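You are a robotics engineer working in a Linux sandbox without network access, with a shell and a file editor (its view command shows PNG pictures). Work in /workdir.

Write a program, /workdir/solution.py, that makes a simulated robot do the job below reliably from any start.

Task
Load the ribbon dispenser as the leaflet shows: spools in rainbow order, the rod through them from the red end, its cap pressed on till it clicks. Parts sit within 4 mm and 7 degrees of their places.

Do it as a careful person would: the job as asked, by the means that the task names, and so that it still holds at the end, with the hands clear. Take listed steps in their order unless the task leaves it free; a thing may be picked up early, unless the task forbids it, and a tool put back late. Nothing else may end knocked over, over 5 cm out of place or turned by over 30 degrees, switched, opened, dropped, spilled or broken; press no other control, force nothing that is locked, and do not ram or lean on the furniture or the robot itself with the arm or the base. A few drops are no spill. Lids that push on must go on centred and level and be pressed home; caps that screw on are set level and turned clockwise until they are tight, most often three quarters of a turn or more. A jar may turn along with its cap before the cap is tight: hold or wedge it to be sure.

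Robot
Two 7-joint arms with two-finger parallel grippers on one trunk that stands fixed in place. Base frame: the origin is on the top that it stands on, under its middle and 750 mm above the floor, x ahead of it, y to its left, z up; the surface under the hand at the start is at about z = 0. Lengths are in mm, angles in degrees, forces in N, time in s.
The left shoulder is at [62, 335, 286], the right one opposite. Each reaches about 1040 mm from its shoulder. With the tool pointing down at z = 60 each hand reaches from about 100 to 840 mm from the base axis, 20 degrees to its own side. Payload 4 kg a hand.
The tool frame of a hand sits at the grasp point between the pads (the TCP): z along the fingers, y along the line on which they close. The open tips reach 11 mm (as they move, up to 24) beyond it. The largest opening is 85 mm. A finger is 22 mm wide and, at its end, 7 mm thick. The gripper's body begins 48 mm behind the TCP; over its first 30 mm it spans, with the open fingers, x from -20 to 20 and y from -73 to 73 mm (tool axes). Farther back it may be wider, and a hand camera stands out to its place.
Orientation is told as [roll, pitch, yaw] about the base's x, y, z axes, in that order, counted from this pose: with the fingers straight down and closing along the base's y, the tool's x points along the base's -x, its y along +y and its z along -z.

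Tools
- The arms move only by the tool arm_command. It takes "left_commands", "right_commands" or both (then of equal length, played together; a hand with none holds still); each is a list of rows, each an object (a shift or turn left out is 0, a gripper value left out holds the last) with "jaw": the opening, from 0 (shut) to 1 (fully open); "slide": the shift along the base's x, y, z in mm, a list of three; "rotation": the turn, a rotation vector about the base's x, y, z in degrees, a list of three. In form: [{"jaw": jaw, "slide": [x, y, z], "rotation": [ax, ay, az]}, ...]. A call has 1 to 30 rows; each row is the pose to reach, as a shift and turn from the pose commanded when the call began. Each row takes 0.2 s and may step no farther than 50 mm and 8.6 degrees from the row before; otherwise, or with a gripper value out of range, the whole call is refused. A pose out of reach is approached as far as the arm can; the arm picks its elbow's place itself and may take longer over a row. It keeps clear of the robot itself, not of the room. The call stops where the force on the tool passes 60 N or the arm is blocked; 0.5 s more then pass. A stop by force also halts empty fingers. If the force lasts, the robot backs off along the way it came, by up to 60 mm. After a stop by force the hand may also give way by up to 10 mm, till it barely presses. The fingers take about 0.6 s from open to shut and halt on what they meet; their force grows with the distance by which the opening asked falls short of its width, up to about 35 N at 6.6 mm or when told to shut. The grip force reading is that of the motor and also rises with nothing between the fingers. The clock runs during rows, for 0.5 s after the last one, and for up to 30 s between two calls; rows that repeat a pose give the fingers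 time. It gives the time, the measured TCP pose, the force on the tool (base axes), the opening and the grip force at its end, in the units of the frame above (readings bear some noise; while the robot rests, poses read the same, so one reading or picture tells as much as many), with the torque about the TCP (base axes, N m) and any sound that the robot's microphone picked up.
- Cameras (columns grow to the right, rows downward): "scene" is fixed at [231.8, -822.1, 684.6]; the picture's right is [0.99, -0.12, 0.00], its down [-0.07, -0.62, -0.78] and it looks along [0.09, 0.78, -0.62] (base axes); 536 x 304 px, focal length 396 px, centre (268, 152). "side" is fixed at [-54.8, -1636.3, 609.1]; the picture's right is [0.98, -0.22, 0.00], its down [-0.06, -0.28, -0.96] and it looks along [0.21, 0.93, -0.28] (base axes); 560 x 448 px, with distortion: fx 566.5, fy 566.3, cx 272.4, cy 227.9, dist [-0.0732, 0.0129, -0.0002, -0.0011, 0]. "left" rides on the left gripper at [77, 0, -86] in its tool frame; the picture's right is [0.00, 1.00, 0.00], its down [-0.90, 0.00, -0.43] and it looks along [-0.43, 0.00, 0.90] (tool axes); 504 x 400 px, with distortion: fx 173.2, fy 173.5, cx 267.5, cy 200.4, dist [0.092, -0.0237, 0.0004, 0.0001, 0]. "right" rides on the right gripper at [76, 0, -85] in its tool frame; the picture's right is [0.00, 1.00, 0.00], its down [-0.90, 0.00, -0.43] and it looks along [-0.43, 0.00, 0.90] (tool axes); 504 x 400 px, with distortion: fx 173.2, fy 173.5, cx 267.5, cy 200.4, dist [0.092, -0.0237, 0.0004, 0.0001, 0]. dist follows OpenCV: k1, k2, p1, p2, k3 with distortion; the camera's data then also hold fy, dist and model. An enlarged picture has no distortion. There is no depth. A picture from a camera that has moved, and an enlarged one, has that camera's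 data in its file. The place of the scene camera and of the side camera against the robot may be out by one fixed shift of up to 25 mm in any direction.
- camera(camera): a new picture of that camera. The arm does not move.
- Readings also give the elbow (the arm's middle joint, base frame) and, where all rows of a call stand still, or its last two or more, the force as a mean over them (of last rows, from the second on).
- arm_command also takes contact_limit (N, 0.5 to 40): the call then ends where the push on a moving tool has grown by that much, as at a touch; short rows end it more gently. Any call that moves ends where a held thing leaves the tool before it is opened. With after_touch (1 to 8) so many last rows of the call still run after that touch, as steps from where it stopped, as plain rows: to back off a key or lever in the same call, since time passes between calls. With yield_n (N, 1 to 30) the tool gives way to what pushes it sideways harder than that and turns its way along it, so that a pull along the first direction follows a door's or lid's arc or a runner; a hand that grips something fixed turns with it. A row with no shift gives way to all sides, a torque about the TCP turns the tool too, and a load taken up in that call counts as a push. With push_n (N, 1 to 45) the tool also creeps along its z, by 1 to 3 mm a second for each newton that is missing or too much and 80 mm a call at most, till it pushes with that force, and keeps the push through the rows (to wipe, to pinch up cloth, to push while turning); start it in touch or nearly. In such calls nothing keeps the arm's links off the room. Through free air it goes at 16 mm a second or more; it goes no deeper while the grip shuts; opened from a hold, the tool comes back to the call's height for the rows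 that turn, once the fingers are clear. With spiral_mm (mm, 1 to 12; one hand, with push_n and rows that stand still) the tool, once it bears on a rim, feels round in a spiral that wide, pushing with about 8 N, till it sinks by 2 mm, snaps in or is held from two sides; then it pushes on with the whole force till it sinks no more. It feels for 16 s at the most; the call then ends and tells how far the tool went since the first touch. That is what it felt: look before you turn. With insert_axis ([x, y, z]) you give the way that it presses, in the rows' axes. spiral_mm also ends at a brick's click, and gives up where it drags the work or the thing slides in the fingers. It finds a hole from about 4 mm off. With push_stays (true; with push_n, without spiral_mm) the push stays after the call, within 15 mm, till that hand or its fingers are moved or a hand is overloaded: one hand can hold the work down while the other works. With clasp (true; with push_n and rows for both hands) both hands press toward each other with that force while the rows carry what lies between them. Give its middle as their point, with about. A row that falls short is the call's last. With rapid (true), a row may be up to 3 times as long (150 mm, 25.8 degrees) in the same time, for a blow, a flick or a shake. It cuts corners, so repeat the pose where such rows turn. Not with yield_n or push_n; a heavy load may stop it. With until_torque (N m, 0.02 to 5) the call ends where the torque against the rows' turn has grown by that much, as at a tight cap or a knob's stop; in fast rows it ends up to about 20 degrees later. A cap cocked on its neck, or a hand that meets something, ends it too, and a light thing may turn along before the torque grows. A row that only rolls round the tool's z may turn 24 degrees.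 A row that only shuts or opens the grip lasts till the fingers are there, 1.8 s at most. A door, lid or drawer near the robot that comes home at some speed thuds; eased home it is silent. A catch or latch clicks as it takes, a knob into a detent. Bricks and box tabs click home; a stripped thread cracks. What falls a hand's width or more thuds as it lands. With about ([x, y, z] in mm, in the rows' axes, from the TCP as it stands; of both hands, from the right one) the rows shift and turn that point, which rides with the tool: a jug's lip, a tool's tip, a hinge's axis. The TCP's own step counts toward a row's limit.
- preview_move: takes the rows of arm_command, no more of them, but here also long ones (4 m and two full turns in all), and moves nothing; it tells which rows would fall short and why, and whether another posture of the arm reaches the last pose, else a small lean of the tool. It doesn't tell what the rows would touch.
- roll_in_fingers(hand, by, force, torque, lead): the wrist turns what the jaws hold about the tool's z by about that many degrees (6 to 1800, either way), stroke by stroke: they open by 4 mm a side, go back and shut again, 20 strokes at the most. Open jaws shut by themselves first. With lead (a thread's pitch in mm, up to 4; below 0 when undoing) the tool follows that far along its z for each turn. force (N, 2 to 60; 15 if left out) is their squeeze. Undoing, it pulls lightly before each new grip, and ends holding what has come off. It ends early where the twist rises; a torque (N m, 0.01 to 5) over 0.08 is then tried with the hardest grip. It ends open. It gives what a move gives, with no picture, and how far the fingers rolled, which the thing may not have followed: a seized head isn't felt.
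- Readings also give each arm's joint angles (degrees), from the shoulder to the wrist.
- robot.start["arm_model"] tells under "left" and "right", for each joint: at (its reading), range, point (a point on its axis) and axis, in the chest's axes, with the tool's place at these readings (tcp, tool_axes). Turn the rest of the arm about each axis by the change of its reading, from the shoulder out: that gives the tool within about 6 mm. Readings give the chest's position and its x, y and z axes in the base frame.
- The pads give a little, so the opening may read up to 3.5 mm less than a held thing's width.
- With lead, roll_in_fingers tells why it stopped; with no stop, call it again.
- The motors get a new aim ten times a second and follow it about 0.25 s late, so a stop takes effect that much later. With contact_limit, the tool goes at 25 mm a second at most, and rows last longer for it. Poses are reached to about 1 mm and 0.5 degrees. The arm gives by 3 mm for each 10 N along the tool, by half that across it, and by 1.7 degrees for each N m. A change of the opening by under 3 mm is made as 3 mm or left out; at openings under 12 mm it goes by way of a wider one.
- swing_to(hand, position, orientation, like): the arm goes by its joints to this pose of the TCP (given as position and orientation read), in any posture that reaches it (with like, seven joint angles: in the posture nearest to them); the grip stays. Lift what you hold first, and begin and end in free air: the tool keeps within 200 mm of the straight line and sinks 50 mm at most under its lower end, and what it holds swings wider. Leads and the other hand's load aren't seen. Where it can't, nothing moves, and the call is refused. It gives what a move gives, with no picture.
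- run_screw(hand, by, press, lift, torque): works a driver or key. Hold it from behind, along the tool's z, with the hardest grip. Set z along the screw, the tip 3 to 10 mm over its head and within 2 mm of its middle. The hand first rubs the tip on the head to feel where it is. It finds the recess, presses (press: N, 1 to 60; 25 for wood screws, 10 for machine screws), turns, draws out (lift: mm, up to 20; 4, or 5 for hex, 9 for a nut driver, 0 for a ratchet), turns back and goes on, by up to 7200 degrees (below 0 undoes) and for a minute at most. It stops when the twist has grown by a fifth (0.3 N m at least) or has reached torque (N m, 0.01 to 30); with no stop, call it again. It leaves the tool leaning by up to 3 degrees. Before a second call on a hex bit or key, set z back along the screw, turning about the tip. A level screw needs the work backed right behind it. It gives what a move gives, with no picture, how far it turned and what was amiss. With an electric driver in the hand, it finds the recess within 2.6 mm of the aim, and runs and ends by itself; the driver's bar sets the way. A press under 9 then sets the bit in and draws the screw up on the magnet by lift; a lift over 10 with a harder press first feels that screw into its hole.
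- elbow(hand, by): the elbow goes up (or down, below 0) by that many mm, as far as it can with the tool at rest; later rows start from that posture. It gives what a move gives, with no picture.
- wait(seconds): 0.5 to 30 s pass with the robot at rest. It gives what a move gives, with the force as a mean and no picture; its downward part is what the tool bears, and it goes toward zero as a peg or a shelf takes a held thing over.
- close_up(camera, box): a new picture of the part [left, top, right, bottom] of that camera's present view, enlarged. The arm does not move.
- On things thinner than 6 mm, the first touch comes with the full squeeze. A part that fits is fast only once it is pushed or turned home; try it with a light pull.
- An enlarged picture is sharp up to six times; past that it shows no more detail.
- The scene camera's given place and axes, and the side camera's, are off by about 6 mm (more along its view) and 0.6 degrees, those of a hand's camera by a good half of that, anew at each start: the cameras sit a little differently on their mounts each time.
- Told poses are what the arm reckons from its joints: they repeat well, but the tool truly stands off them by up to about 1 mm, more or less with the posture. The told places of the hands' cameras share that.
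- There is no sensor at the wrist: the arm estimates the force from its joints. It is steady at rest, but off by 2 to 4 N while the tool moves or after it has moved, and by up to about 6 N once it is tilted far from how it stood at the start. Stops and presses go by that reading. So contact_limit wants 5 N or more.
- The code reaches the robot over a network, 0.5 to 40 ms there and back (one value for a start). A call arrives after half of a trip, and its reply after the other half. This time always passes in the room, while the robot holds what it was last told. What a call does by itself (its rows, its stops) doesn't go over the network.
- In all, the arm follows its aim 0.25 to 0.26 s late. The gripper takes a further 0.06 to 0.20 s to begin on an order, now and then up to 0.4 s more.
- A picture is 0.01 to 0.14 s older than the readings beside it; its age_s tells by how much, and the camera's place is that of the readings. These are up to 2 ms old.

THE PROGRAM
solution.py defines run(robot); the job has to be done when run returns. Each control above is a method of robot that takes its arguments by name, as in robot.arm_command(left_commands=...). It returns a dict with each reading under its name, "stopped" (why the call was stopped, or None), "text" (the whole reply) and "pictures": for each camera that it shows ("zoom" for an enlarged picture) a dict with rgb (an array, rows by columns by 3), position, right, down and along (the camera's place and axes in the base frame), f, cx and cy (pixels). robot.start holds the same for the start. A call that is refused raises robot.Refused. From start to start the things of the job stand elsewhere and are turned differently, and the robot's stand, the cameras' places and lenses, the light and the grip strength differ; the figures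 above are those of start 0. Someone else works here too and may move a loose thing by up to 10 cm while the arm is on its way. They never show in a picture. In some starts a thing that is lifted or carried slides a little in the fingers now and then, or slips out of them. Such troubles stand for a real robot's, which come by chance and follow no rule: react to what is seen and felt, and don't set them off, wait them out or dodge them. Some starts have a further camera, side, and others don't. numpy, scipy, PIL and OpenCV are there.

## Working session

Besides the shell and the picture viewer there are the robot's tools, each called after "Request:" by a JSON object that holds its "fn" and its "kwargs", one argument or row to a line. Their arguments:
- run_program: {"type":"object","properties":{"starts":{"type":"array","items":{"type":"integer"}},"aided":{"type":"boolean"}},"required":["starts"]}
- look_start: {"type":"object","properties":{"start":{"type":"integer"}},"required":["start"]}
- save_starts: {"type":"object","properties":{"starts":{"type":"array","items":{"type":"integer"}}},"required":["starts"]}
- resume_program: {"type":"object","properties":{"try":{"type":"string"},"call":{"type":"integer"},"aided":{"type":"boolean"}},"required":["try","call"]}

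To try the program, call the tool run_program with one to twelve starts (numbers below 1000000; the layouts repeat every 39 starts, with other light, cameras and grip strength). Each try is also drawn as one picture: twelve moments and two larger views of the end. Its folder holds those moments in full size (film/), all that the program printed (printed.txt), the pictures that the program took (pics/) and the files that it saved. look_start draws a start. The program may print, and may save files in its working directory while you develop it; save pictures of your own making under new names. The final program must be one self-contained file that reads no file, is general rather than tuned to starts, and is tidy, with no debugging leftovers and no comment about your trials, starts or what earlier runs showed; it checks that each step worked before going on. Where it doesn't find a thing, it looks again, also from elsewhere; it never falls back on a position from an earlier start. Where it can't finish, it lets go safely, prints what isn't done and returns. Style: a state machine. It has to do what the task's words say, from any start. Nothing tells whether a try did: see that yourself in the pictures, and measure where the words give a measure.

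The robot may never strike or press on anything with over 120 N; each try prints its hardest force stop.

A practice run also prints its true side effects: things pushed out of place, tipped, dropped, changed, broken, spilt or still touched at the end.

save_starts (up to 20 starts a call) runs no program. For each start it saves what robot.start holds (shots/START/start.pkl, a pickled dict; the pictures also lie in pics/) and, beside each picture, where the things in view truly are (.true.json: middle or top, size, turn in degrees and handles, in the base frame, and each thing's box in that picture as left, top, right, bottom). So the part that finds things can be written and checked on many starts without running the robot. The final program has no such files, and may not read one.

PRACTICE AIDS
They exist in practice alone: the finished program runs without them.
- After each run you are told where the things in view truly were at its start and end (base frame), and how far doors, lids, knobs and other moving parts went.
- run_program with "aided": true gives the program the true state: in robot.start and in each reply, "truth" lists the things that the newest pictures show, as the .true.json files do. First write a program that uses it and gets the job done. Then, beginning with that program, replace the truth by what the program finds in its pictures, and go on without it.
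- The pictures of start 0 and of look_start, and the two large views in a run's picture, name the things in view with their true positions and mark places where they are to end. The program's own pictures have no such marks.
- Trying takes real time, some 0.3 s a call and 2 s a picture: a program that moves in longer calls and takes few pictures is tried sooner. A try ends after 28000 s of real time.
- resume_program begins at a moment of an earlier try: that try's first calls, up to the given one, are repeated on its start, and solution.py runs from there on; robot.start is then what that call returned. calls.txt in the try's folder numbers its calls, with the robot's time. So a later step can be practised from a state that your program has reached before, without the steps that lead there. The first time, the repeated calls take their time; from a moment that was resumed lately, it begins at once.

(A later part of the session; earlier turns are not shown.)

```bash
cd /workdir && cat src/h_job.py
```

```text
# ---------------------------------------------------------- the state machine

def snapped(heard):
    return "snap" in heard or "click" in heard


class Job:
    """Each state does one step, checks that it worked, and returns the next state."""
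    PATIENCE = {"decide": 200, "search": 30, "recover": 20}  # visits to a state for one part

    def __init__(self, robot):
        self.robot, self.room = robot, Room()
        self.arms = Arm(robot, "left"), Arm(robot, "right")
        self.arms[0].other, self.arms[1].other = self.arms[::-1]
        self.tactics = Tactics(self.room, self.arms)
        self.planner = self.tactics.planner
        self.eyes = Eyes(robot, self.room, self.arms, self.planner)
        self.part, self.visits = STEPS[0], Counter()
        self.inspected = set()  # the parts that have been checked in the dispenser as a whole
        self.regrip = False     # whether the held part is to be laid down and taken anew
        self.stuck = False      # whether the dispenser has proved to stand badly for this part
        self.carryings = []     # the options for moving it

    def run(self):
        state = self.survey
        while state:
            name = state.__name__
            self.visits[name, self.part] += 1
            if self.visits[name, self.part] > self.PATIENCE.get(name, 12):
                state = self.give_up
            try:
                state = state()
            except (Setback, self.robot.Refused) as trouble:
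                print(f"{name} ({self.part}): {trouble}")
                if name in ("seat", "aim", "thread", "brace", "press"):
                    self.visits["failure", self.part] += 1
                    self.regrip = self.visits["failure", self.part] % 2 == 0
                state = self.untangle if isinstance(trouble, NoWay) else self.recover

    @property
    def holder(self):
        return next((arm for arm in self.arms if arm.load), None)

    @property
    def dispenser(self):
        return self.room.things["dispenser"].pose

    def missing(self):
        held = self.holder and self.holder.load.name
        return [name for name in ("dispenser", *STEPS)
                if not self.room.knows(name) and name != held]

    def unchecked(self):
        """The fitted spools, and the cap, that have yet to be seen at their homes."""
        return [name for name in self.room.fitted if name not in {"rod", *self.inspected}]

    def awkward(self, options):
        """Whether the held part had better be laid down and taken anew."""
        return not options or (options[0].cost > HARD and not self.visits["set_down", self.part])

    def short_of_home(self, arm, left):
        """The pose of the tool that holds the rod or the cap in line, with so far left to go."""
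        name = arm.load.name
        home = self.room.home(name)
        back = home[:3, 2] if name == "cap" else -home[:3, 2]
        return tool_for(arm.pose, arm.load, shifted(home, left * back))

    # Looking and deciding

    def survey(self):
        """Looks over the table from several sides, which also calibrates both cameras."""
        for arm in self.arms:
            self.eyes.notice(self.eyes.first[arm.name])
        for arm in self.arms:
            for ahead, aside in ((450, 0.7), (220, 0.4), (420, 0.0)):
                spot = np.array([[ahead, aside * arm.chain.shoulder[1], 0]])
                views = self.eyes.views([arm], spot, sight_lines((0, 20, 35)), (360, 300))
                with suppress(Setback):
                    self.eyes.look_from(views)
        return self.decide

    def decide(self):
        self.part = next((name for name in STEPS if name not in self.room.fitted), None)
        holder = self.holder
        if self.missing():
            return self.search
        if self.eyes.label_votes < 1.5 and not self.room.fitted:
            return self.find_label
        if holder and (holder.load.name != self.part or self.regrip):
            return self.set_down
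        if self.part in ("rod", None) and not holder and self.unchecked():
            return self.inspect
        if self.part is None:
            return self.finish
        if self.part in RAINBOW and "rod" in self.room.fitted:
            return self.give_up
        if not holder:
            return self.arrange
        if self.part == "rod":
            return self.aim if self.room.travel_left(holder.carried) is None else self.thread
        return self.brace if self.part == "cap" else self.seat

    def search(self):
        """Looks for what is missing, beginning where it was last seen."""
        name = self.missing()[0]
        near = self.room.things[name].position * (1, 1, 0) if name in self.room.things else 330 * X
        if not self.eyes.explore(near):
            self.eyes.lose(name)
            raise Setback(f"not found: {', '.join(self.missing())}")
        return self.decide

    def find_label(self):
        """Looks at a side of the dispenser; its label tells which end is the red one."""
        views = []
        for side in (-1, 1):
            face = placed(self.dispenser, lattice((-35, 35), (side * (SIDE_OUTSIDE + 1),), (17,)))
            lines = [line for line in sight_lines((35, 50), 16)
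                     if -side * line @ self.dispenser[:3, 1] > 0.45]
            clear = self.eyes.views(self.arms, face, lines, (240, 320), self.room.others())
            views += dearer(clear, side)
        self.eyes.look_from(best_first(views))
        return self.decide

    def inspect(self):
        """Checks that the fitted parts are at their homes, if it can be from the side."""
        unchecked = self.unchecked()
        tops = np.array([self.room.home(name)[:3, 3] + (25 if name in RAINBOW else 13) * Z
                         for name in unchecked])
        views = self.eyes.views(self.arms, tops, sight_lines((0, 20, 38), 12), (200, 260),
                                [self.room.things["dispenser"]])
        views = looking_along(views, tops.mean(axis=0), self.dispenser[:3, 1])
        _, picture = self.eyes.look_from(views)
        if "dispenser" in self.eyes.confirmed:
            self.eyes.refer(picture)
            self.inspected |= {name for name in unchecked if self.check_home(picture, name)}
        return self.decide

    def check_home(self, picture, name):
        """Tells whether a part is at its home, and notes it as loose if it is seen not to be."""
        if "rod" not in self.room.fitted and self.eyes.rides_high(picture, name):
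            self.room.put(name, shifted(self.room.home(name), PERCH * Z))
            return False
        at_home = self.eyes.at_home(picture, name)
        if at_home is False:
            self.eyes.lose(name)
        return at_home

    def sight_dispenser(self, arm):
        """Finds the dispenser anew, if need be with the hand drawn back a little."""
        self.eyes.look(arm)
        back = 65 * unit((arm.pose @ arm.mount)[:3, 1] * (1, 1, 0)) + 30 * Z
        if "dispenser" not in self.eyes.confirmed and self.room.knows("dispenser"):
            if self.planner.errands(arm, [route_by(arm.pose, 0, back)], arm.other.body()[0]):
                arm.move(shifted(arm.pose, back))
                self.eyes.look(arm)
        if "dispenser" not in self.eyes.confirmed:
            self.eyes.lose("dispenser")
            raise Setback("the dispenser is not in sight")

    def measure_beside(self, arm, stretch):
        """Measures a load against a stretch of the dispenser, in one enlarged picture."""
        self.check_grip(arm)
        part = lattice(np.clip(stretch, -END_OUTSIDE, END_OUTSIDE), (-40, 40), (0, 57))
        points = np.vstack([placed(self.dispenser, part),
                            placed(arm.carried.pose, arm.load.shape.corners)])
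        self.eyes.measure_load(arm, self.eyes.refer(self.eyes.close_up(arm, points)))

    # Taking and leaving

    def close_on(self, option):
        """From above a thing, finds it anew and grips it; tells whether it was still there."""
        arm, load = option.arm, option.route.load
        name, planned = load.name, option.route.poses[1]
        arm.set_gap(width_of(load) + OPEN_BY)
        picture = self.eyes.look(arm)
        if name in self.eyes.confirmed and self.eyes.moves[name] > 1:
            self.eyes.examine(arm, name)
        lodged = self.room.lodged(name)
        if not lodged and name not in self.eyes.confirmed:
            self.eyes.lose(name)
        if not self.room.knows(name) or (lodged and not self.room.knows("dispenser")):
            return False
        if lodged and "dispenser" not in self.eyes.confirmed:
            self.eyes.refer(picture)
        tool = tool_for(planned, load, self.room.things[name].pose)
        shift, twist = difference(planned, tool)
        route = route_by(tool, HOVER * upward(tool), 0)
        things = self.room.others(name, *(self.room.fitted if name == "dispenser" else ()))
        if (np.linalg.norm(shift) > 20 or np.linalg.norm(twist) > 12
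                or not self.planner.options(arm, [route], jaws(load, OPEN_BY), things)):
            return False
        arm.move(shifted(tool, 35 * upward(tool)))
        arm.move(tool, contact_limit=10)
        arm.set_gap(0)
        if abs(arm.gap - width_of(load)) > 3.5:
            self.eyes.lose(name)
            raise Setback(f"the fingers closed to {arm.gap:.0f} mm")
        return True

    def check_grip(self, arm):
        """Gives a load up for lost if the fingers no longer hold it."""
        name = arm.load.name
        if abs(arm.gap - width_of(arm.load)) > 5:
            self.room.put(name, arm.carried.pose)
            self.eyes.lose(name)
            arm.load = None
            raise Setback("it has slipped out of the fingers")

    def let_go(self, arm, wider=OPEN_BY):
        """Opens the fingers, notes where their load stays, and lifts the hand away."""
        if arm.load:
            self.room.put(arm.load.name, arm.carried.pose)
        arm.load = arm.claim = None
        arm.set_gap(max(arm.gap, 24) + wider)
        arm.move(shifted(arm.pose, 25 * upward(arm.pose)),
                 shifted(arm.pose, HOVER * upward(arm.pose)))

    def fetch(self):
        self.regrip = False
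        option = self.planner.reach(self.tactics.fetchings(self.part))
        if self.close_on(option):
            arm = option.arm
            arm.load = option.route.load
            self.room.remove(self.part)
            if self.part != "rod" or self.room.travel_left(arm.carried) is None:
                arm.move(shifted(arm.pose, HOVER * Z))
                self.check_grip(arm)
        return self.decide

    def lay_down(self, options):
        option = self.planner.reach(options)
        arm, name = option.arm, option.arm.load.name
        self.check_grip(arm)
        pose = option.route.poses[1] @ option.route.load.pose
        picture = self.eyes.look(arm)
        if name != "rod":
            with suppress(Setback):
                self.eyes.measure_load(arm, picture)
        tool = tool_for(arm.pose, arm.load, pose)
        arm.move(shifted(tool, 30 * Z))
        arm.glide(shifted(tool, -2 * Z), contact_limit=8)
        self.let_go(arm)
        self.room.put(name, shifted(pose, -placed(pose, SHAPES[name].corners)[:, 2].min() * Z))

    def set_down(self):
        """Lays a part down so that it can be taken by the other hand or in another way."""
        self.lay_down(self.tactics.set_downs(self.holder))
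        self.stuck = self.visits["set_down", self.part] % 2 == 0
        return self.decide

    def arrange(self):
        """Decides whether the dispenser stands well for the steps that are due."""
        steps = ("rod", "cap") if self.part == "rod" else (self.part,)
        effort = np.inf if self.stuck else self.tactics.effort(self.dispenser, steps)
        self.carryings = self.tactics.relocations(steps, effort - 6) if effort > HARD else []
        self.stuck = False
        return self.relocate if self.carryings else self.fetch

    def relocate(self):
        """Carries the dispenser to where the arms can work on it."""
        option = self.planner.reach(self.carryings)
        arm, load = option.arm, option.route.load
        swept = placed_balls(stops_along([option.route], 60)[0] @ load.pose, DISPENSER.filling)
        self.planner.make_way(arm.other, swept.reshape(-1, 4) + (0, 0, 30, 30))
        if self.close_on(option):
            *_, above, down, _ = option.route.poses
            way = Route([arm.pose, shifted(arm.pose, above[:3, 3] - down[:3, 3]), above], 0, load)
            for pose in stops_along([way], 80)[0, 1:]:
                if abs(arm.gap - width_of(load)) < 5:
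                    arm.move(pose, step=15)
                    self.room.put("dispenser", arm.pose @ load.pose)
            arm.glide(shifted(arm.pose, down[:3, 3] - above[:3, 3]), contact_limit=8)
            self.room.put("dispenser", aimed((arm.pose @ load.pose)[:3, 3] * (1, 1, 0), Z,
                                             self.dispenser[:3, 0]))
            self.let_go(arm)
            self.eyes.look(arm)
            self.inspected = set()
        return self.decide

    # The spools

    def seat(self):
        """Lowers a spool into its slot; where it touches down early, tries a little aside."""
        arm, name = self.holder, self.part
        options = self.tactics.seatings(arm, arm.load)
        if self.awkward(options):
            return self.set_down
        above, slot = self.planner.reach(options).route.poses[0], HOMES[name][0, 3]
        for inward in (0, 2, -2, 4, -4):
            self.sight_dispenser(arm)
            self.measure_beside(arm, (slot - 45, slot + 45))
            tool = tool_for(above, arm.load, self.room.home(name))
            if (distance(above, shifted(tool, HOVER * Z)) > 20
                    or angle(above[:3, 2], tool[:3, 2]) > 10
                    or self.tactics.release_rise(tool, arm.load) > HIGHEST_RISE + 0.5):
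                return self.decide
            if self.lower(arm, shifted(tool, -inward * np.sign(slot) * self.dispenser[:3, 0])):
                return self.release
        raise Setback("the spool does not go down into its slot")

    def lower(self, arm, tool):
        """Tells whether a spool went down untouched; if it did not, it is lifted out again."""
        rise = self.tactics.release_rise(tool, arm.load)
        if rise > HIGHEST_RISE + 1:
            return False
        goal = shifted(tool, rise * Z)
        arm.move(shifted(goal, (arm.pose[2, 3] - goal[2, 3]) * Z))
        touched = arm.glide(goal, contact_limit=8)["stopped"] or distance(arm.pose, goal) > 3
        self.check_grip(arm)
        if touched:
            arm.move(shifted(tool, HOVER * Z))
        return not touched

    def release(self):
        """Lets a spool down into its slot, and looks whether it has arrived."""
        arm, name = self.holder, self.part
        self.let_go(arm, LOOSEN_BY)
        self.room.fit(name, HOMES[name])
        picture = self.eyes.look(arm)
        if "dispenser" in self.eyes.confirmed:
            self.check_home(self.eyes.refer(picture), name)
        return self.decide

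    # The rod

    def claim_rod_way(self, arm):
        """Keeps the other arm out of the space that this one needs to bring the rod home."""
        home = tool_for(arm.pose, arm.load, self.room.home("rod"))
        postures = [arm.posture[None]]
        for pose in stops_along([Route([arm.pose, home], 0, None)], 50)[0]:
            postures.append(arm.chain.follow(postures[-1], pose[None])[0])
        arm.claim = arm.body(np.vstack(postures)).reshape(-1, 4)

    def aim(self):
        """Brings the rod's tip before the first hole, as measured by the other hand's camera."""
        arm = self.holder
        options = self.tactics.threadings(arm, arm.load)
        if self.awkward(options):
            return self.set_down
        self.planner.reach(options)
        self.check_grip(arm)
        self.claim_rod_way(arm)
        before, pictures, wanted = self.dispenser, [], Z
        points = np.vstack([placed(arm.carried.pose, [(ROD_TIP - 70) * Z, ROD_TIP * Z]),
                            placed(before, lattice((-END_OUTSIDE, 0), (0,), (65,)))])
        for _ in range(2):
            views = self.eyes.views([arm.other], points, sight_lines((0, 20, 40, 55), 12),
                                    (220, 290))
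            self.eyes.look_from(looking_along(views, points[1], wanted))
            if "dispenser" not in self.eyes.confirmed or distance(before, self.dispenser) > 20:
                arm.claim = None
                return self.decide
            pictures.append(self.eyes.refer(self.eyes.close_up(arm.other, points, 45)))
            wanted = unit(np.cross(pictures[0].eye - points[1], arm.carried.axis))
        self.eyes.measure_held_rod(arm, pictures)
        tool = self.short_of_home(arm, ROD_TRAVEL)
        arm.move(shifted(tool, 20 * Z), tool)
        expected, load = arm.carried, arm.load
        picture = self.eyes.close_up(arm.other, points, 45)
        self.eyes.measure_held_rod(arm, [self.eyes.refer(picture)])
        tips = [placed(rod.pose, [ROD_TIP * Z])[0] for rod in (expected, arm.carried)]
        if abs((tips[1] - tips[0]) @ unit(np.cross(tips[0] - picture.eye, expected.axis))) > 4:
            raise Setback("the rod has shifted in the fingers")
        arm.load = load
        return self.thread

    def thread(self):
        """Pushes the rod home in stages; the dispenser slides along if the tip is caught.

        The knob is kept a little high: on the first hole's edge, a low one would lever the tip up.
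        """
        arm, catches = self.holder, 0
        left = self.room.travel_left(arm.carried) or ROD_TRAVEL
        while left > 0:
            before, stage = self.dispenser, next(stage for stage in ROD_STAGES if stage < left)
            rise = (1.3 + 1.2 * catches) * min((ROD_TRAVEL - stage) / 160, 1)
            goal = shifted(self.short_of_home(arm, stage), rise * Z)
            arm.glide(goal, contact_limit=12)
            self.check_grip(arm)
            self.eyes.look(arm.other)
            pushed = local(before, self.dispenser[:3, 3])[0]
            seen = self.room.knows("dispenser")
            if seen and distance(arm.pose, goal) < 6 and (pushed < 5 or stage < 0):
                left = stage
                continue
            catches, left = catches + 1, (self.room.travel_left(arm.carried) or ROD_TRAVEL) + 15
            if catches > 3 or left > ROD_STAGES[0] or not seen:
                arm.move(self.short_of_home(arm, ROD_TRAVEL), contact_limit=12)
                self.inspected = set()
                raise Setback("the rod's tip was caught")
            arm.move(self.short_of_home(arm, left), contact_limit=12)
        self.let_go(arm)
        self.room.fit("rod", HOMES["rod"])
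        return self.decide

    # The cap

    def brace(self):
        """Takes hold of the knob, so that the rod stays when the cap is pressed on."""
        pairs = self.tactics.cappings(self.holder, self.holder.load)
        if self.awkward([presses[0] for presses, _ in pairs]):
            return self.set_down
        presses, brace = pairs[(self.visits["brace", "cap"] - 1) % len(pairs)]
        self.planner.reach_both(presses, [brace])
        self.check_grip(self.holder)
        if not self.close_on(brace):
            raise Setback("the knob is not where it was")
        slack = max(self.room.travel_left(self.room.things["rod"]), 0)
        brace.arm.move(shifted(brace.arm.pose, slack * self.dispenser[:3, 0]))
        self.room.fit("rod", HOMES["rod"])
        return self.press

    def press(self):
        """Presses the cap onto the rod's tip until the microphone hears it snap."""
        arm = self.holder
        self.sight_dispenser(arm)
        before = self.short_of_home(arm, CAP_TRAVEL + 8)
        arm.move(shifted(before, 40 * Z), before)
        self.measure_beside(arm, (60, END_OUTSIDE))
        arm.move(self.short_of_home(arm, 18))
        idle, inward, heard = arm.force, -self.dispenser[:3, 0], ""
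        for push in (26, 6, 6, 5, 5, 5):
            reply = arm.glide(shifted(arm.pose, push * inward), step=2, contact_limit=35)
            heard += str(reply.get("heard"))
            if snapped(heard) or (idle - arm.force) @ inward > 34:
                break
        for _ in range(2):
            arm.glide(shifted(arm.pose, GIVE * ((arm.force - idle) @ inward) * inward), step=4)
        if not snapped(heard):
            self.draw_cap_off(arm)
        self.let_go(arm)
        self.let_go(arm.other)
        self.room.fit("cap", HOMES["cap"])
        self.inspected = set()
        return self.decide

    def draw_cap_off(self, arm):
        """Tries an unheard cap with a light pull, and starts afresh unless it holds."""
        start = arm.pose
        arm.glide(self.short_of_home(arm, CAP_TRAVEL), step=2, contact_limit=9)
        if distance(arm.pose, start) > 16:
            raise Setback("the cap has not snapped on")
        arm.glide(start, step=4)

    # Trouble and the end

    def recover(self):
        """Frees the hands from whatever they were at, so that the next try starts afresh."""
        for arm in self.arms:
            arm.claim = None
            if arm.load:
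                with suppress(Setback):
                    self.check_grip(arm)
            if arm.pose[2, 3] < 90:
                if arm.load and not (arm.load.name == "rod" and self.room.travel_left(arm.carried)):
                    arm.glide(shifted(arm.pose, HOVER * Z))
                else:
                    self.let_go(arm)
        return self.decide

    def untangle(self):
        """Takes the arms apart and looks round, which may show more of the ground to be free."""
        self.recover()
        self.planner.part_arms()
        for arm in self.arms:
            self.eyes.look(arm)
        self.stuck = self.visits["untangle", self.part] % 4 == 0
        loose = self.part not in (None, "rod", *self.room.fitted) and self.room.knows(self.part)
        return self.study if loose else self.decide

    def study(self):
        """Takes a close look at a part that cannot be taken as it seems to lie."""
        top = self.room.things[self.part].position + 20 * Z
        views = self.eyes.views(self.arms, top[None], sight_lines((0, 25, 45)), (150, 220),
                                self.room.others(self.part))
        with suppress(NoWay):
            arm, _ = self.eyes.look_from(views)
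            if self.part in self.eyes.confirmed:
                self.eyes.examine(arm, self.part)
        return self.decide

    def give_up(self):
        with suppress(Setback, self.robot.Refused):
            self.recover()
            if self.holder:
                self.lay_down(self.tactics.set_downs(self.holder, for_good=True))
        print("Not done:", ", ".join(name for name in STEPS if name not in self.room.fitted))

    def finish(self):
        print("Done: the spools are in rainbow order, the rod is through them and its cap is on.")


def run(robot):
    Job(robot).run()
```

```bash
cd /workdir && cat src/g_tactics.py
```

```text
# --------------------------------------------------------- grasps and routes

STEPS = (*RAINBOW, "rod", "cap")
WIDTHS = {"dispenser": 80.0, "rod": 24.0, "cap": 24.0, **dict.fromkeys(RAINBOW, 50.0)}
OPEN_BY, LOOSEN_BY = 20.0, 12.0  # how much wider than a thing the jaws take it and leave it
HOVER, HIGHEST_RISE = 65.0, 13.0
EASY, HARD = 7.0, 24.0  # costs; past the latter, a part or the dispenser is better moved first
ROD_TRAVEL = ROD_TIP - KNOB_HALF + 20  # from just before the first hole to its home
ROD_STAGES = (240, 210, 175, 140, 110, 80, 55, 32, 10, -1.5)
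CAP_TRAVEL = 30.0
GIVE = 0.7  # mm for each newton by which two arms give when they press on one another

Grasp = namedtuple("Grasp", "load cost")


def round_grasp(name, tilt, side, past_axis, past_middle, cost, sense=1):
    """A grasp across a round thing, by fingers that are tilted so far from its axis.

    Their tips reach so far past its axis and past its middle. The side puts the camera
    towards the nearer end or away from it; the sense tells which end is the nearer.
    """
    sin, cos, tip = np.sin(np.radians(tilt)), np.cos(np.radians(tilt)), finger_reach(WIDTHS[name])
    axis, across = np.array([side * sin, 0, -cos]), np.array([side * cos, 0, sin])
    centre = ((tip * sin + FINGER_HALF * abs(cos) - past_axis) * across
              - (tip * cos + FINGER_HALF * sin - past_middle) * axis)
    return Grasp(Thing(name, aimed(centre, sense * axis, Y)), cost)


def dispenser_grasp(along, lean, sense):
    """A grasp across the dispenser's width, so far from its middle, with a leaning hand."""
    rotation = turn(lean * Y) @ turn(90 * (1 - sense) * Z) @ TOOL_DOWN
    tips = np.array([along, 0, 11 + FINGER_HALF * abs(rotation[2, 0])])
    tool = make_pose(tips - finger_reach(WIDTHS["dispenser"]) * rotation[:, 2], rotation)
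    return Grasp(Thing("dispenser", np.linalg.inv(tool)), (along / 30) ** 2 + abs(lean) / 15)


@lru_cache(maxsize=None)
def grasps(name):
    if name == "dispenser":
        return [dispenser_grasp(*way) for way in product((0, -35, 35), (0, -25, 25), (1, -1))]
    if name == "rod":
        return [round_grasp(name, tilt, side, 10, past_middle, cost + (side < 0), -1)
                for tilt, past_middle, cost in ((90, 8, 0), (60, 8, 0), (105, 2, 3))
                for side in (1, -1)]
    if name == "cap":
        return [round_grasp(name, tilt, side, past_axis, 7.5, cost, sense)
                for tilt, side, past_axis, cost, sense in
                ((45, 1, 17, 0, 1), (60, 1, 17, 1, 1), (30, 1, 17, 1, 1), (45, -1, 17, 4, 1),
                 (45, 1, 10, 11, 1), (75, 1, 10, 12, 1), (45, 1, 10, 11, -1), (45, -1, 10, 12, -1))]
    return [round_grasp(name, tilt, side, past_axis, 9.3, cost) for tilt, side, past_axis, cost in
            ((60, 1, 11.7, 0), (45, 1, 11.7, 1), (45, -1, 11.7, 4), (30, -1, 11.7, 5),
             (90, 1, 9, 6), (60, 1, 6.5, 8))]


@lru_cache(maxsize=None)
def makeshifts(name):
    """Groups of further grasps, for getting a part out of a tight place and laying it down anew."""
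    if name == "rod":
        return [[round_grasp(name, tilt, side, 10, 4, 0, -1)
                 for tilt in (45, 75, 120) for side in (1, -1)]]
    senses, past_axis = (1, -1) if name == "cap" else (1,), 6.5
    depth = finger_reach(24) - past_axis
    return [[round_grasp(name, tilt, side, past_axis, past_middle, 3 - past_middle / 3, sense)
             for tilt, side, past_middle, sense in product(range(0, 91, 30), (1, -1),
                                                           (9.3, 4), senses)],
            [Grasp(Thing(name, aimed(depth * Z, sense * Y)), 2) for sense in senses]]


def width_of(load):
    """How wide a load is between the fingers, which may hold a spool by its faces."""
    return 2 * SPOOL_HALF if load.name in RAINBOW and abs(load.axis[1]) > 0.7 else WIDTHS[load.name]


def jaws(load, wider):
    """The balls of a hand that is shut on a load, and of the same hand opened."""
    fingers = hand_filling(width_of(load) + 3)
    return np.vstack([fingers[fingers[:, 3] < 15],
                      hand_filling(min(width_of(load) + wider, FULL_GAP))])


def holds(load, pose, slant):
    """Tool poses, with costs, that put a round load at a pose with jaws so nearly level."""
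    found = []
    for sense in (1, -1)[:1 + (load.name in RAINBOW)]:
        level = aimed(pose[:3, 3], sense * pose[:3, 2], np.cross(Z, pose[:3, 2]) + 0.005 * X)
        for roll in range(0, 360, 15):
            tool = level @ make_pose(rotation=turn(roll * Z)) @ np.linalg.inv(load.pose)
            askew = abs(angle(tool[:3, 1], Z) - 90)
            if askew < slant and tool[2, 2] < -0.2:
                found.append((tool, (askew / 22) ** 2))
    return found


def upward(tool):
    """The steepest way out from between the jaws."""
    return unit(Z - tool[:3, 1] * tool[2, 1])


def tool_for(tool, load, pose):
    """The tool's pose that takes its load to a pose, a round load with the least turn."""
    if load.name != "dispenser":
        now = tool @ load.pose
        back = load.name in RAINBOW and now[:3, 2] @ pose[:3, 2] < 0
        pose = aimed(pose[:3, 3], pose[:3, 2] * (-1 if back else 1), now[:3, 0])
    return pose @ np.linalg.inv(load.pose)


def crossing(arm, pose):
    """The cost of working so far over on the other arm's side, where it fences that arm in."""
    own, other = (np.linalg.norm(pose[:2, 3] - side.chain.shoulder[:2])
                  for side in (arm, arm.other))
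    return max(own - other - 100, 0) / 20


def resting(name, spot):
    """The poses in which a part may be laid on the table at a spot, the steadiest first."""
    if name == "rod":
        return [aimed(spot + 12 * Z, axis, Z) for axis in circle(1, -8 / ROD_TIP, 12)]
    half, ways = (CAP_HALF, 2) if name == "cap" else (SPOOL_HALF, 1)
    return ([aimed(spot + half * Z, up) for up in (Z, -Z)[:ways]]
            + [aimed(spot + radius_of(name) * Z, axis) for axis in circle(1, 0, 8)[:4 * ways]])


class Tactics:
    """Works out by which routes the arms can take each part and bring it home."""

    def __init__(self, room, arms):
        self.room, self.arms, self.planner = room, arms, Planner(room, arms)

    def picks(self, arm, ways, pose):
        """Options for taking, or leaving, a part at a pose by one of these grasps."""
        name = ways[0].load.name
        routes = [route_by(tool, HOVER * upward(tool), 0, cost=cost + way.cost, load=way.load)
                  for way in ways
                  for tool, cost in holds(way.load, pose, 35 if name == "rod" else 10)]
        return self.planner.options(arm, routes, jaws(ways[0].load, OPEN_BY),
                                    self.room.others(name))

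    def release_rise(self, tool, load):
        """How far above its seat a spool is let go.

        The fingers have to stay over the walls, and too high to pinch the next spool.
        """
        hand = placed_balls(tool, jaws(load, LOOSEN_BY))
        pads = local(self.room.things["dispenser"].pose, placed(tool, lattice(
            (-FINGER_HALF, FINGER_HALF), (0,), finger_reach(width_of(load)) - np.arange(30))))
        floors = np.where(np.abs(pads[:, 0]) > END_INSIDE - 0.5, SEAT_HEIGHT + 12, 0)
        for seat in self.room.fitted.values():
            floors[np.abs(pads[:, 0] - seat[0, 3]) < SPOOL_HALF + 1.5] = SEAT_HEIGHT + 4
        return max(5.0, WALL_HEIGHT + 4 - (hand[:, 2] - hand[:, 3]).min(), *(floors - pads[:, 2]))

    def seatings(self, arm, load):
        routes = []
        for tool, cost in holds(load, self.room.home(load.name), 10):
            rise = self.release_rise(tool, load)
            if rise < HIGHEST_RISE:
                routes.append(route_by(tool, HOVER * Z, rise * Z, cost=cost, load=load))
        return self.planner.options(arm, routes, jaws(load, LOOSEN_BY), self.room.others(load.name))

    def rod_fits(self, pose, *ignored):
        rod = placed_balls(pose, ROD.filling)[None]
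        return self.room.gaps(rod, self.room.others("rod", *ignored), MAST)[:, 1:].min() > 2

    def threadings(self, arm, load):
        home = self.room.home("rod")
        back = -ROD_TRAVEL * home[:3, 2]
        routes = [route_by(tool, back + 45 * Z, back, 0, HOVER * upward(tool),
                           cost=cost + crossing(arm, shifted(home, back)), load=load)
                  for tool, cost in holds(load, home, 50)
                  if self.rod_fits(shifted(home, back), "dispenser")]
        return self.planner.options(arm, routes, jaws(load, OPEN_BY), self.room.others("rod"))

    def pressings(self, arm, load, other_balls=None):
        home = self.room.home("cap")
        back = CAP_TRAVEL * home[:3, 2]
        extra = crossing(arm, home) + crossing(arm.other, self.room.home("rod"))
        routes = [route_by(tool, back + HOVER * Z, back, 0, cost=cost + extra, load=load)
                  for tool, cost in holds(load, home, 50)]
        return self.planner.options(arm, routes, jaws(load, OPEN_BY),
                                    self.room.others("cap", "rod"), other_balls)

    def cappings(self, arm, load):
        """Options for pressing the cap on, paired with one for holding the knob meanwhile."""
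        pairs = []
        if self.pressings(arm, load):
            for brace in self.picks(arm.other, grasps("rod"), self.room.home("rod"))[::4]:
                postures = np.array([brace.posture, brace.last])
                body = arm.other.body(postures, jaws(brace.route.load, OPEN_BY)).reshape(-1, 4)
                presses = dearer(self.pressings(arm, load, body), brace.cost)
                if presses:
                    pairs.append((presses, brace))
                if len(pairs) == 3:
                    break
        return sorted(pairs, key=lambda pair: pair[0][0].cost)

    def fittings(self, arm, load):
        if load.name == "cap":
            return [presses[0] for presses, _ in self.cappings(arm, load)]
        return self.threadings(arm, load) if load.name == "rod" else self.seatings(arm, load)

    def fetchings(self, name):
        """Options for taking a part; those that cannot bring it home in one go cost more."""
        options, pose = [], self.room.things[name].pose
        for arm, ways in product(self.arms, makeshifts(name)):
            options += dearer(self.picks(arm, ways, pose), 2 * HARD)
        for arm, grasp in product(self.arms, grasps(name)):
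            picks = self.picks(arm, [grasp], pose)
            if picks:
                fittings = self.fittings(arm, grasp.load)
                for pick in picks:
                    onward = [fit.cost + travel(pick.posture, fit.posture) for fit in fittings]
                    options += dearer([pick], min([*onward, HARD + EASY]))
        return best_first(options)

    def free_spots(self):
        """Places with room round them, the nearest to the middle of the arms' reach first."""
        spots = lattice(range(120, 640, 65), range(-390, 391, 65), (0,))
        gaps = self.room.gaps(np.pad(spots + 20 * Z, ((0, 0), (0, 1)))[:, None],
                              self.room.others(), MAST)
        spots = spots[(gaps[:, 1:].min(axis=1) >= 50) & (self.room.overhang(spots) < 0)]
        return spots[np.argsort(np.linalg.norm(spots - 330 * X, axis=1))]

    def set_downs(self, arm, for_good=False):
        """Options for laying a load down, if need be where it can be taken anew and fitted."""
        name, best, least = arm.load.name, [], np.inf
        takers = [(taker, [Grasp(grasp.load, grasp.cost + fit.cost) for grasp in grasps(name)
                           for fit in self.fittings(taker, grasp.load)[:1]])
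                  for taker in self.arms if not for_good]
        enough = EASY + min((way.cost for _, ways in takers for way in ways), default=np.inf)
        rows = zip(*(resting(name, spot) for spot in self.free_spots()[:16]))
        poses = [pose for row in rows for pose in row if name != "rod" or self.rod_fits(pose)]
        for drop in (1, 8, 18):
            for rank, pose in enumerate(poses):
                options = self.picks(arm, [Grasp(arm.load, 0)], shifted(pose, drop * Z))
                onward = min((pick.cost for taker, ways in takers if options and ways
                              for pick in self.picks(taker, ways, pose)), default=10 * HARD)
                if options and onward < least:
                    best, least = options, onward
                if least < enough + rank / 5:
                    break
            if best:
                break
        return best

    def effort(self, site, steps):
        """The cost of these steps with the dispenser at a site; infinite if one can't be done."""
        future, total = Tactics(self.room.imagined(), self.arms), 0.0
        future.room.put("dispenser", site)
        for name in steps:
            least = np.inf
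            for grasp, arm in product(grasps(name), self.arms):
                if least > EASY:
                    options = dearer(future.fittings(arm, grasp.load), grasp.cost)
                    least = min([least, *(option.cost for option in options)])
            total += least
            if np.isinf(total):
                break
            future.room.fit(name, HOMES[name])
        return total

    def sites(self):
        """Free places for the dispenser: near, and with both ends in easy reach, first."""
        now = self.room.things["dispenser"].pose
        spots = lattice(range(150, 601, 25), range(-300, 301, 25), (0,))
        yaws = np.arange(-90, 91, 15)
        sites = np.concatenate([make_pose(spots, turn(yaw * Z) @ now[:3, :3]) for yaw in yaws])
        space = np.vstack([DISPENSER.filling, balls(lattice((-160, 160, 190), (0,), (60,)), 35),
                           balls(lattice(range(-420, -160, 30), (0,), (50,)), 10)])
        gaps = self.room.gaps(placed_balls(sites, space),
                              self.room.others("dispenser", *self.room.fitted),
                              np.vstack([MAST, *(arm.chain.column for arm in self.arms)]))
        ends = placed(sites, [-400 * X, -135 * X, 150 * X])
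        strain = [(((np.linalg.norm(ends[..., :2] - np.array(
            [arm.chain.shoulder, arm.chain.shoulder, arm.other.chain.shoulder])[:, :2], axis=2)
            - 480) / 200) ** 4).sum(axis=1) for arm in self.arms]
        costs = (np.min(strain, axis=0) + np.linalg.norm(sites[:, :3, 3] - now[:3, 3], axis=1) / 80
                 + np.abs(yaws).repeat(len(spots)) / 40 + np.exp(-gaps[:, 1:] / 25).sum(axis=1))
        free = (gaps[:, 1:].min(axis=1) > 8) & (self.room.overhang(sites[:, :3, 3]) < 0)
        return sites[free][np.argsort(costs[free])]

    def carryings(self, site):
        """Options for taking the dispenser by its width and carrying it level to a site."""
        now, options = self.room.things["dispenser"].pose, []
        things = self.room.others("dispenser", *self.room.fitted)
        for lift in (15 * Z, 50 * Z):
            way = [now, shifted(now, lift), shifted(site, lift), site]
            stops = stops_along([Route(way, 0, None)], 14)[0]
            gaps = self.room.gaps(placed_balls(stops, DISPENSER.filling), things,
                                  np.vstack([MAST, *(arm.chain.column for arm in self.arms)]))
            if np.all(gaps >= np.minimum(np.minimum(gaps[0], gaps[-1]) - 3, 8)):
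                way = np.array([shifted(now, HOVER * Z), *way, shifted(site, HOVER * Z)])
                routes = [Route(way @ np.linalg.inv(grasp.load.pose), grasp.cost, grasp.load)
                          for grasp in grasps("dispenser")]
                for arm in self.arms:
                    options += self.planner.options(arm, routes, hand_filling(FULL_GAP), things)
                break
        return best_first(options)

    def relocations(self, steps, effort):
        """Options for carrying the dispenser to where the steps take less than this effort."""
        tried, options = [self.room.things["dispenser"].pose], []
        for site in self.sites():
            if all(distance(site, other) + 3 * angle(site[:3, 0], other[:3, 0]) > 60
                   for other in tried):
                tried.append(site)
                carryings = self.carryings(site)
                there = self.effort(site, steps) if carryings else np.inf
                if there < effort:
                    options += dearer(carryings[:5], 2 * there + len(tried) / 4)
                if len(tried) > (25 if options else 50) or (options and there < EASY * len(steps)):
                    break
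        return best_first(options)
```

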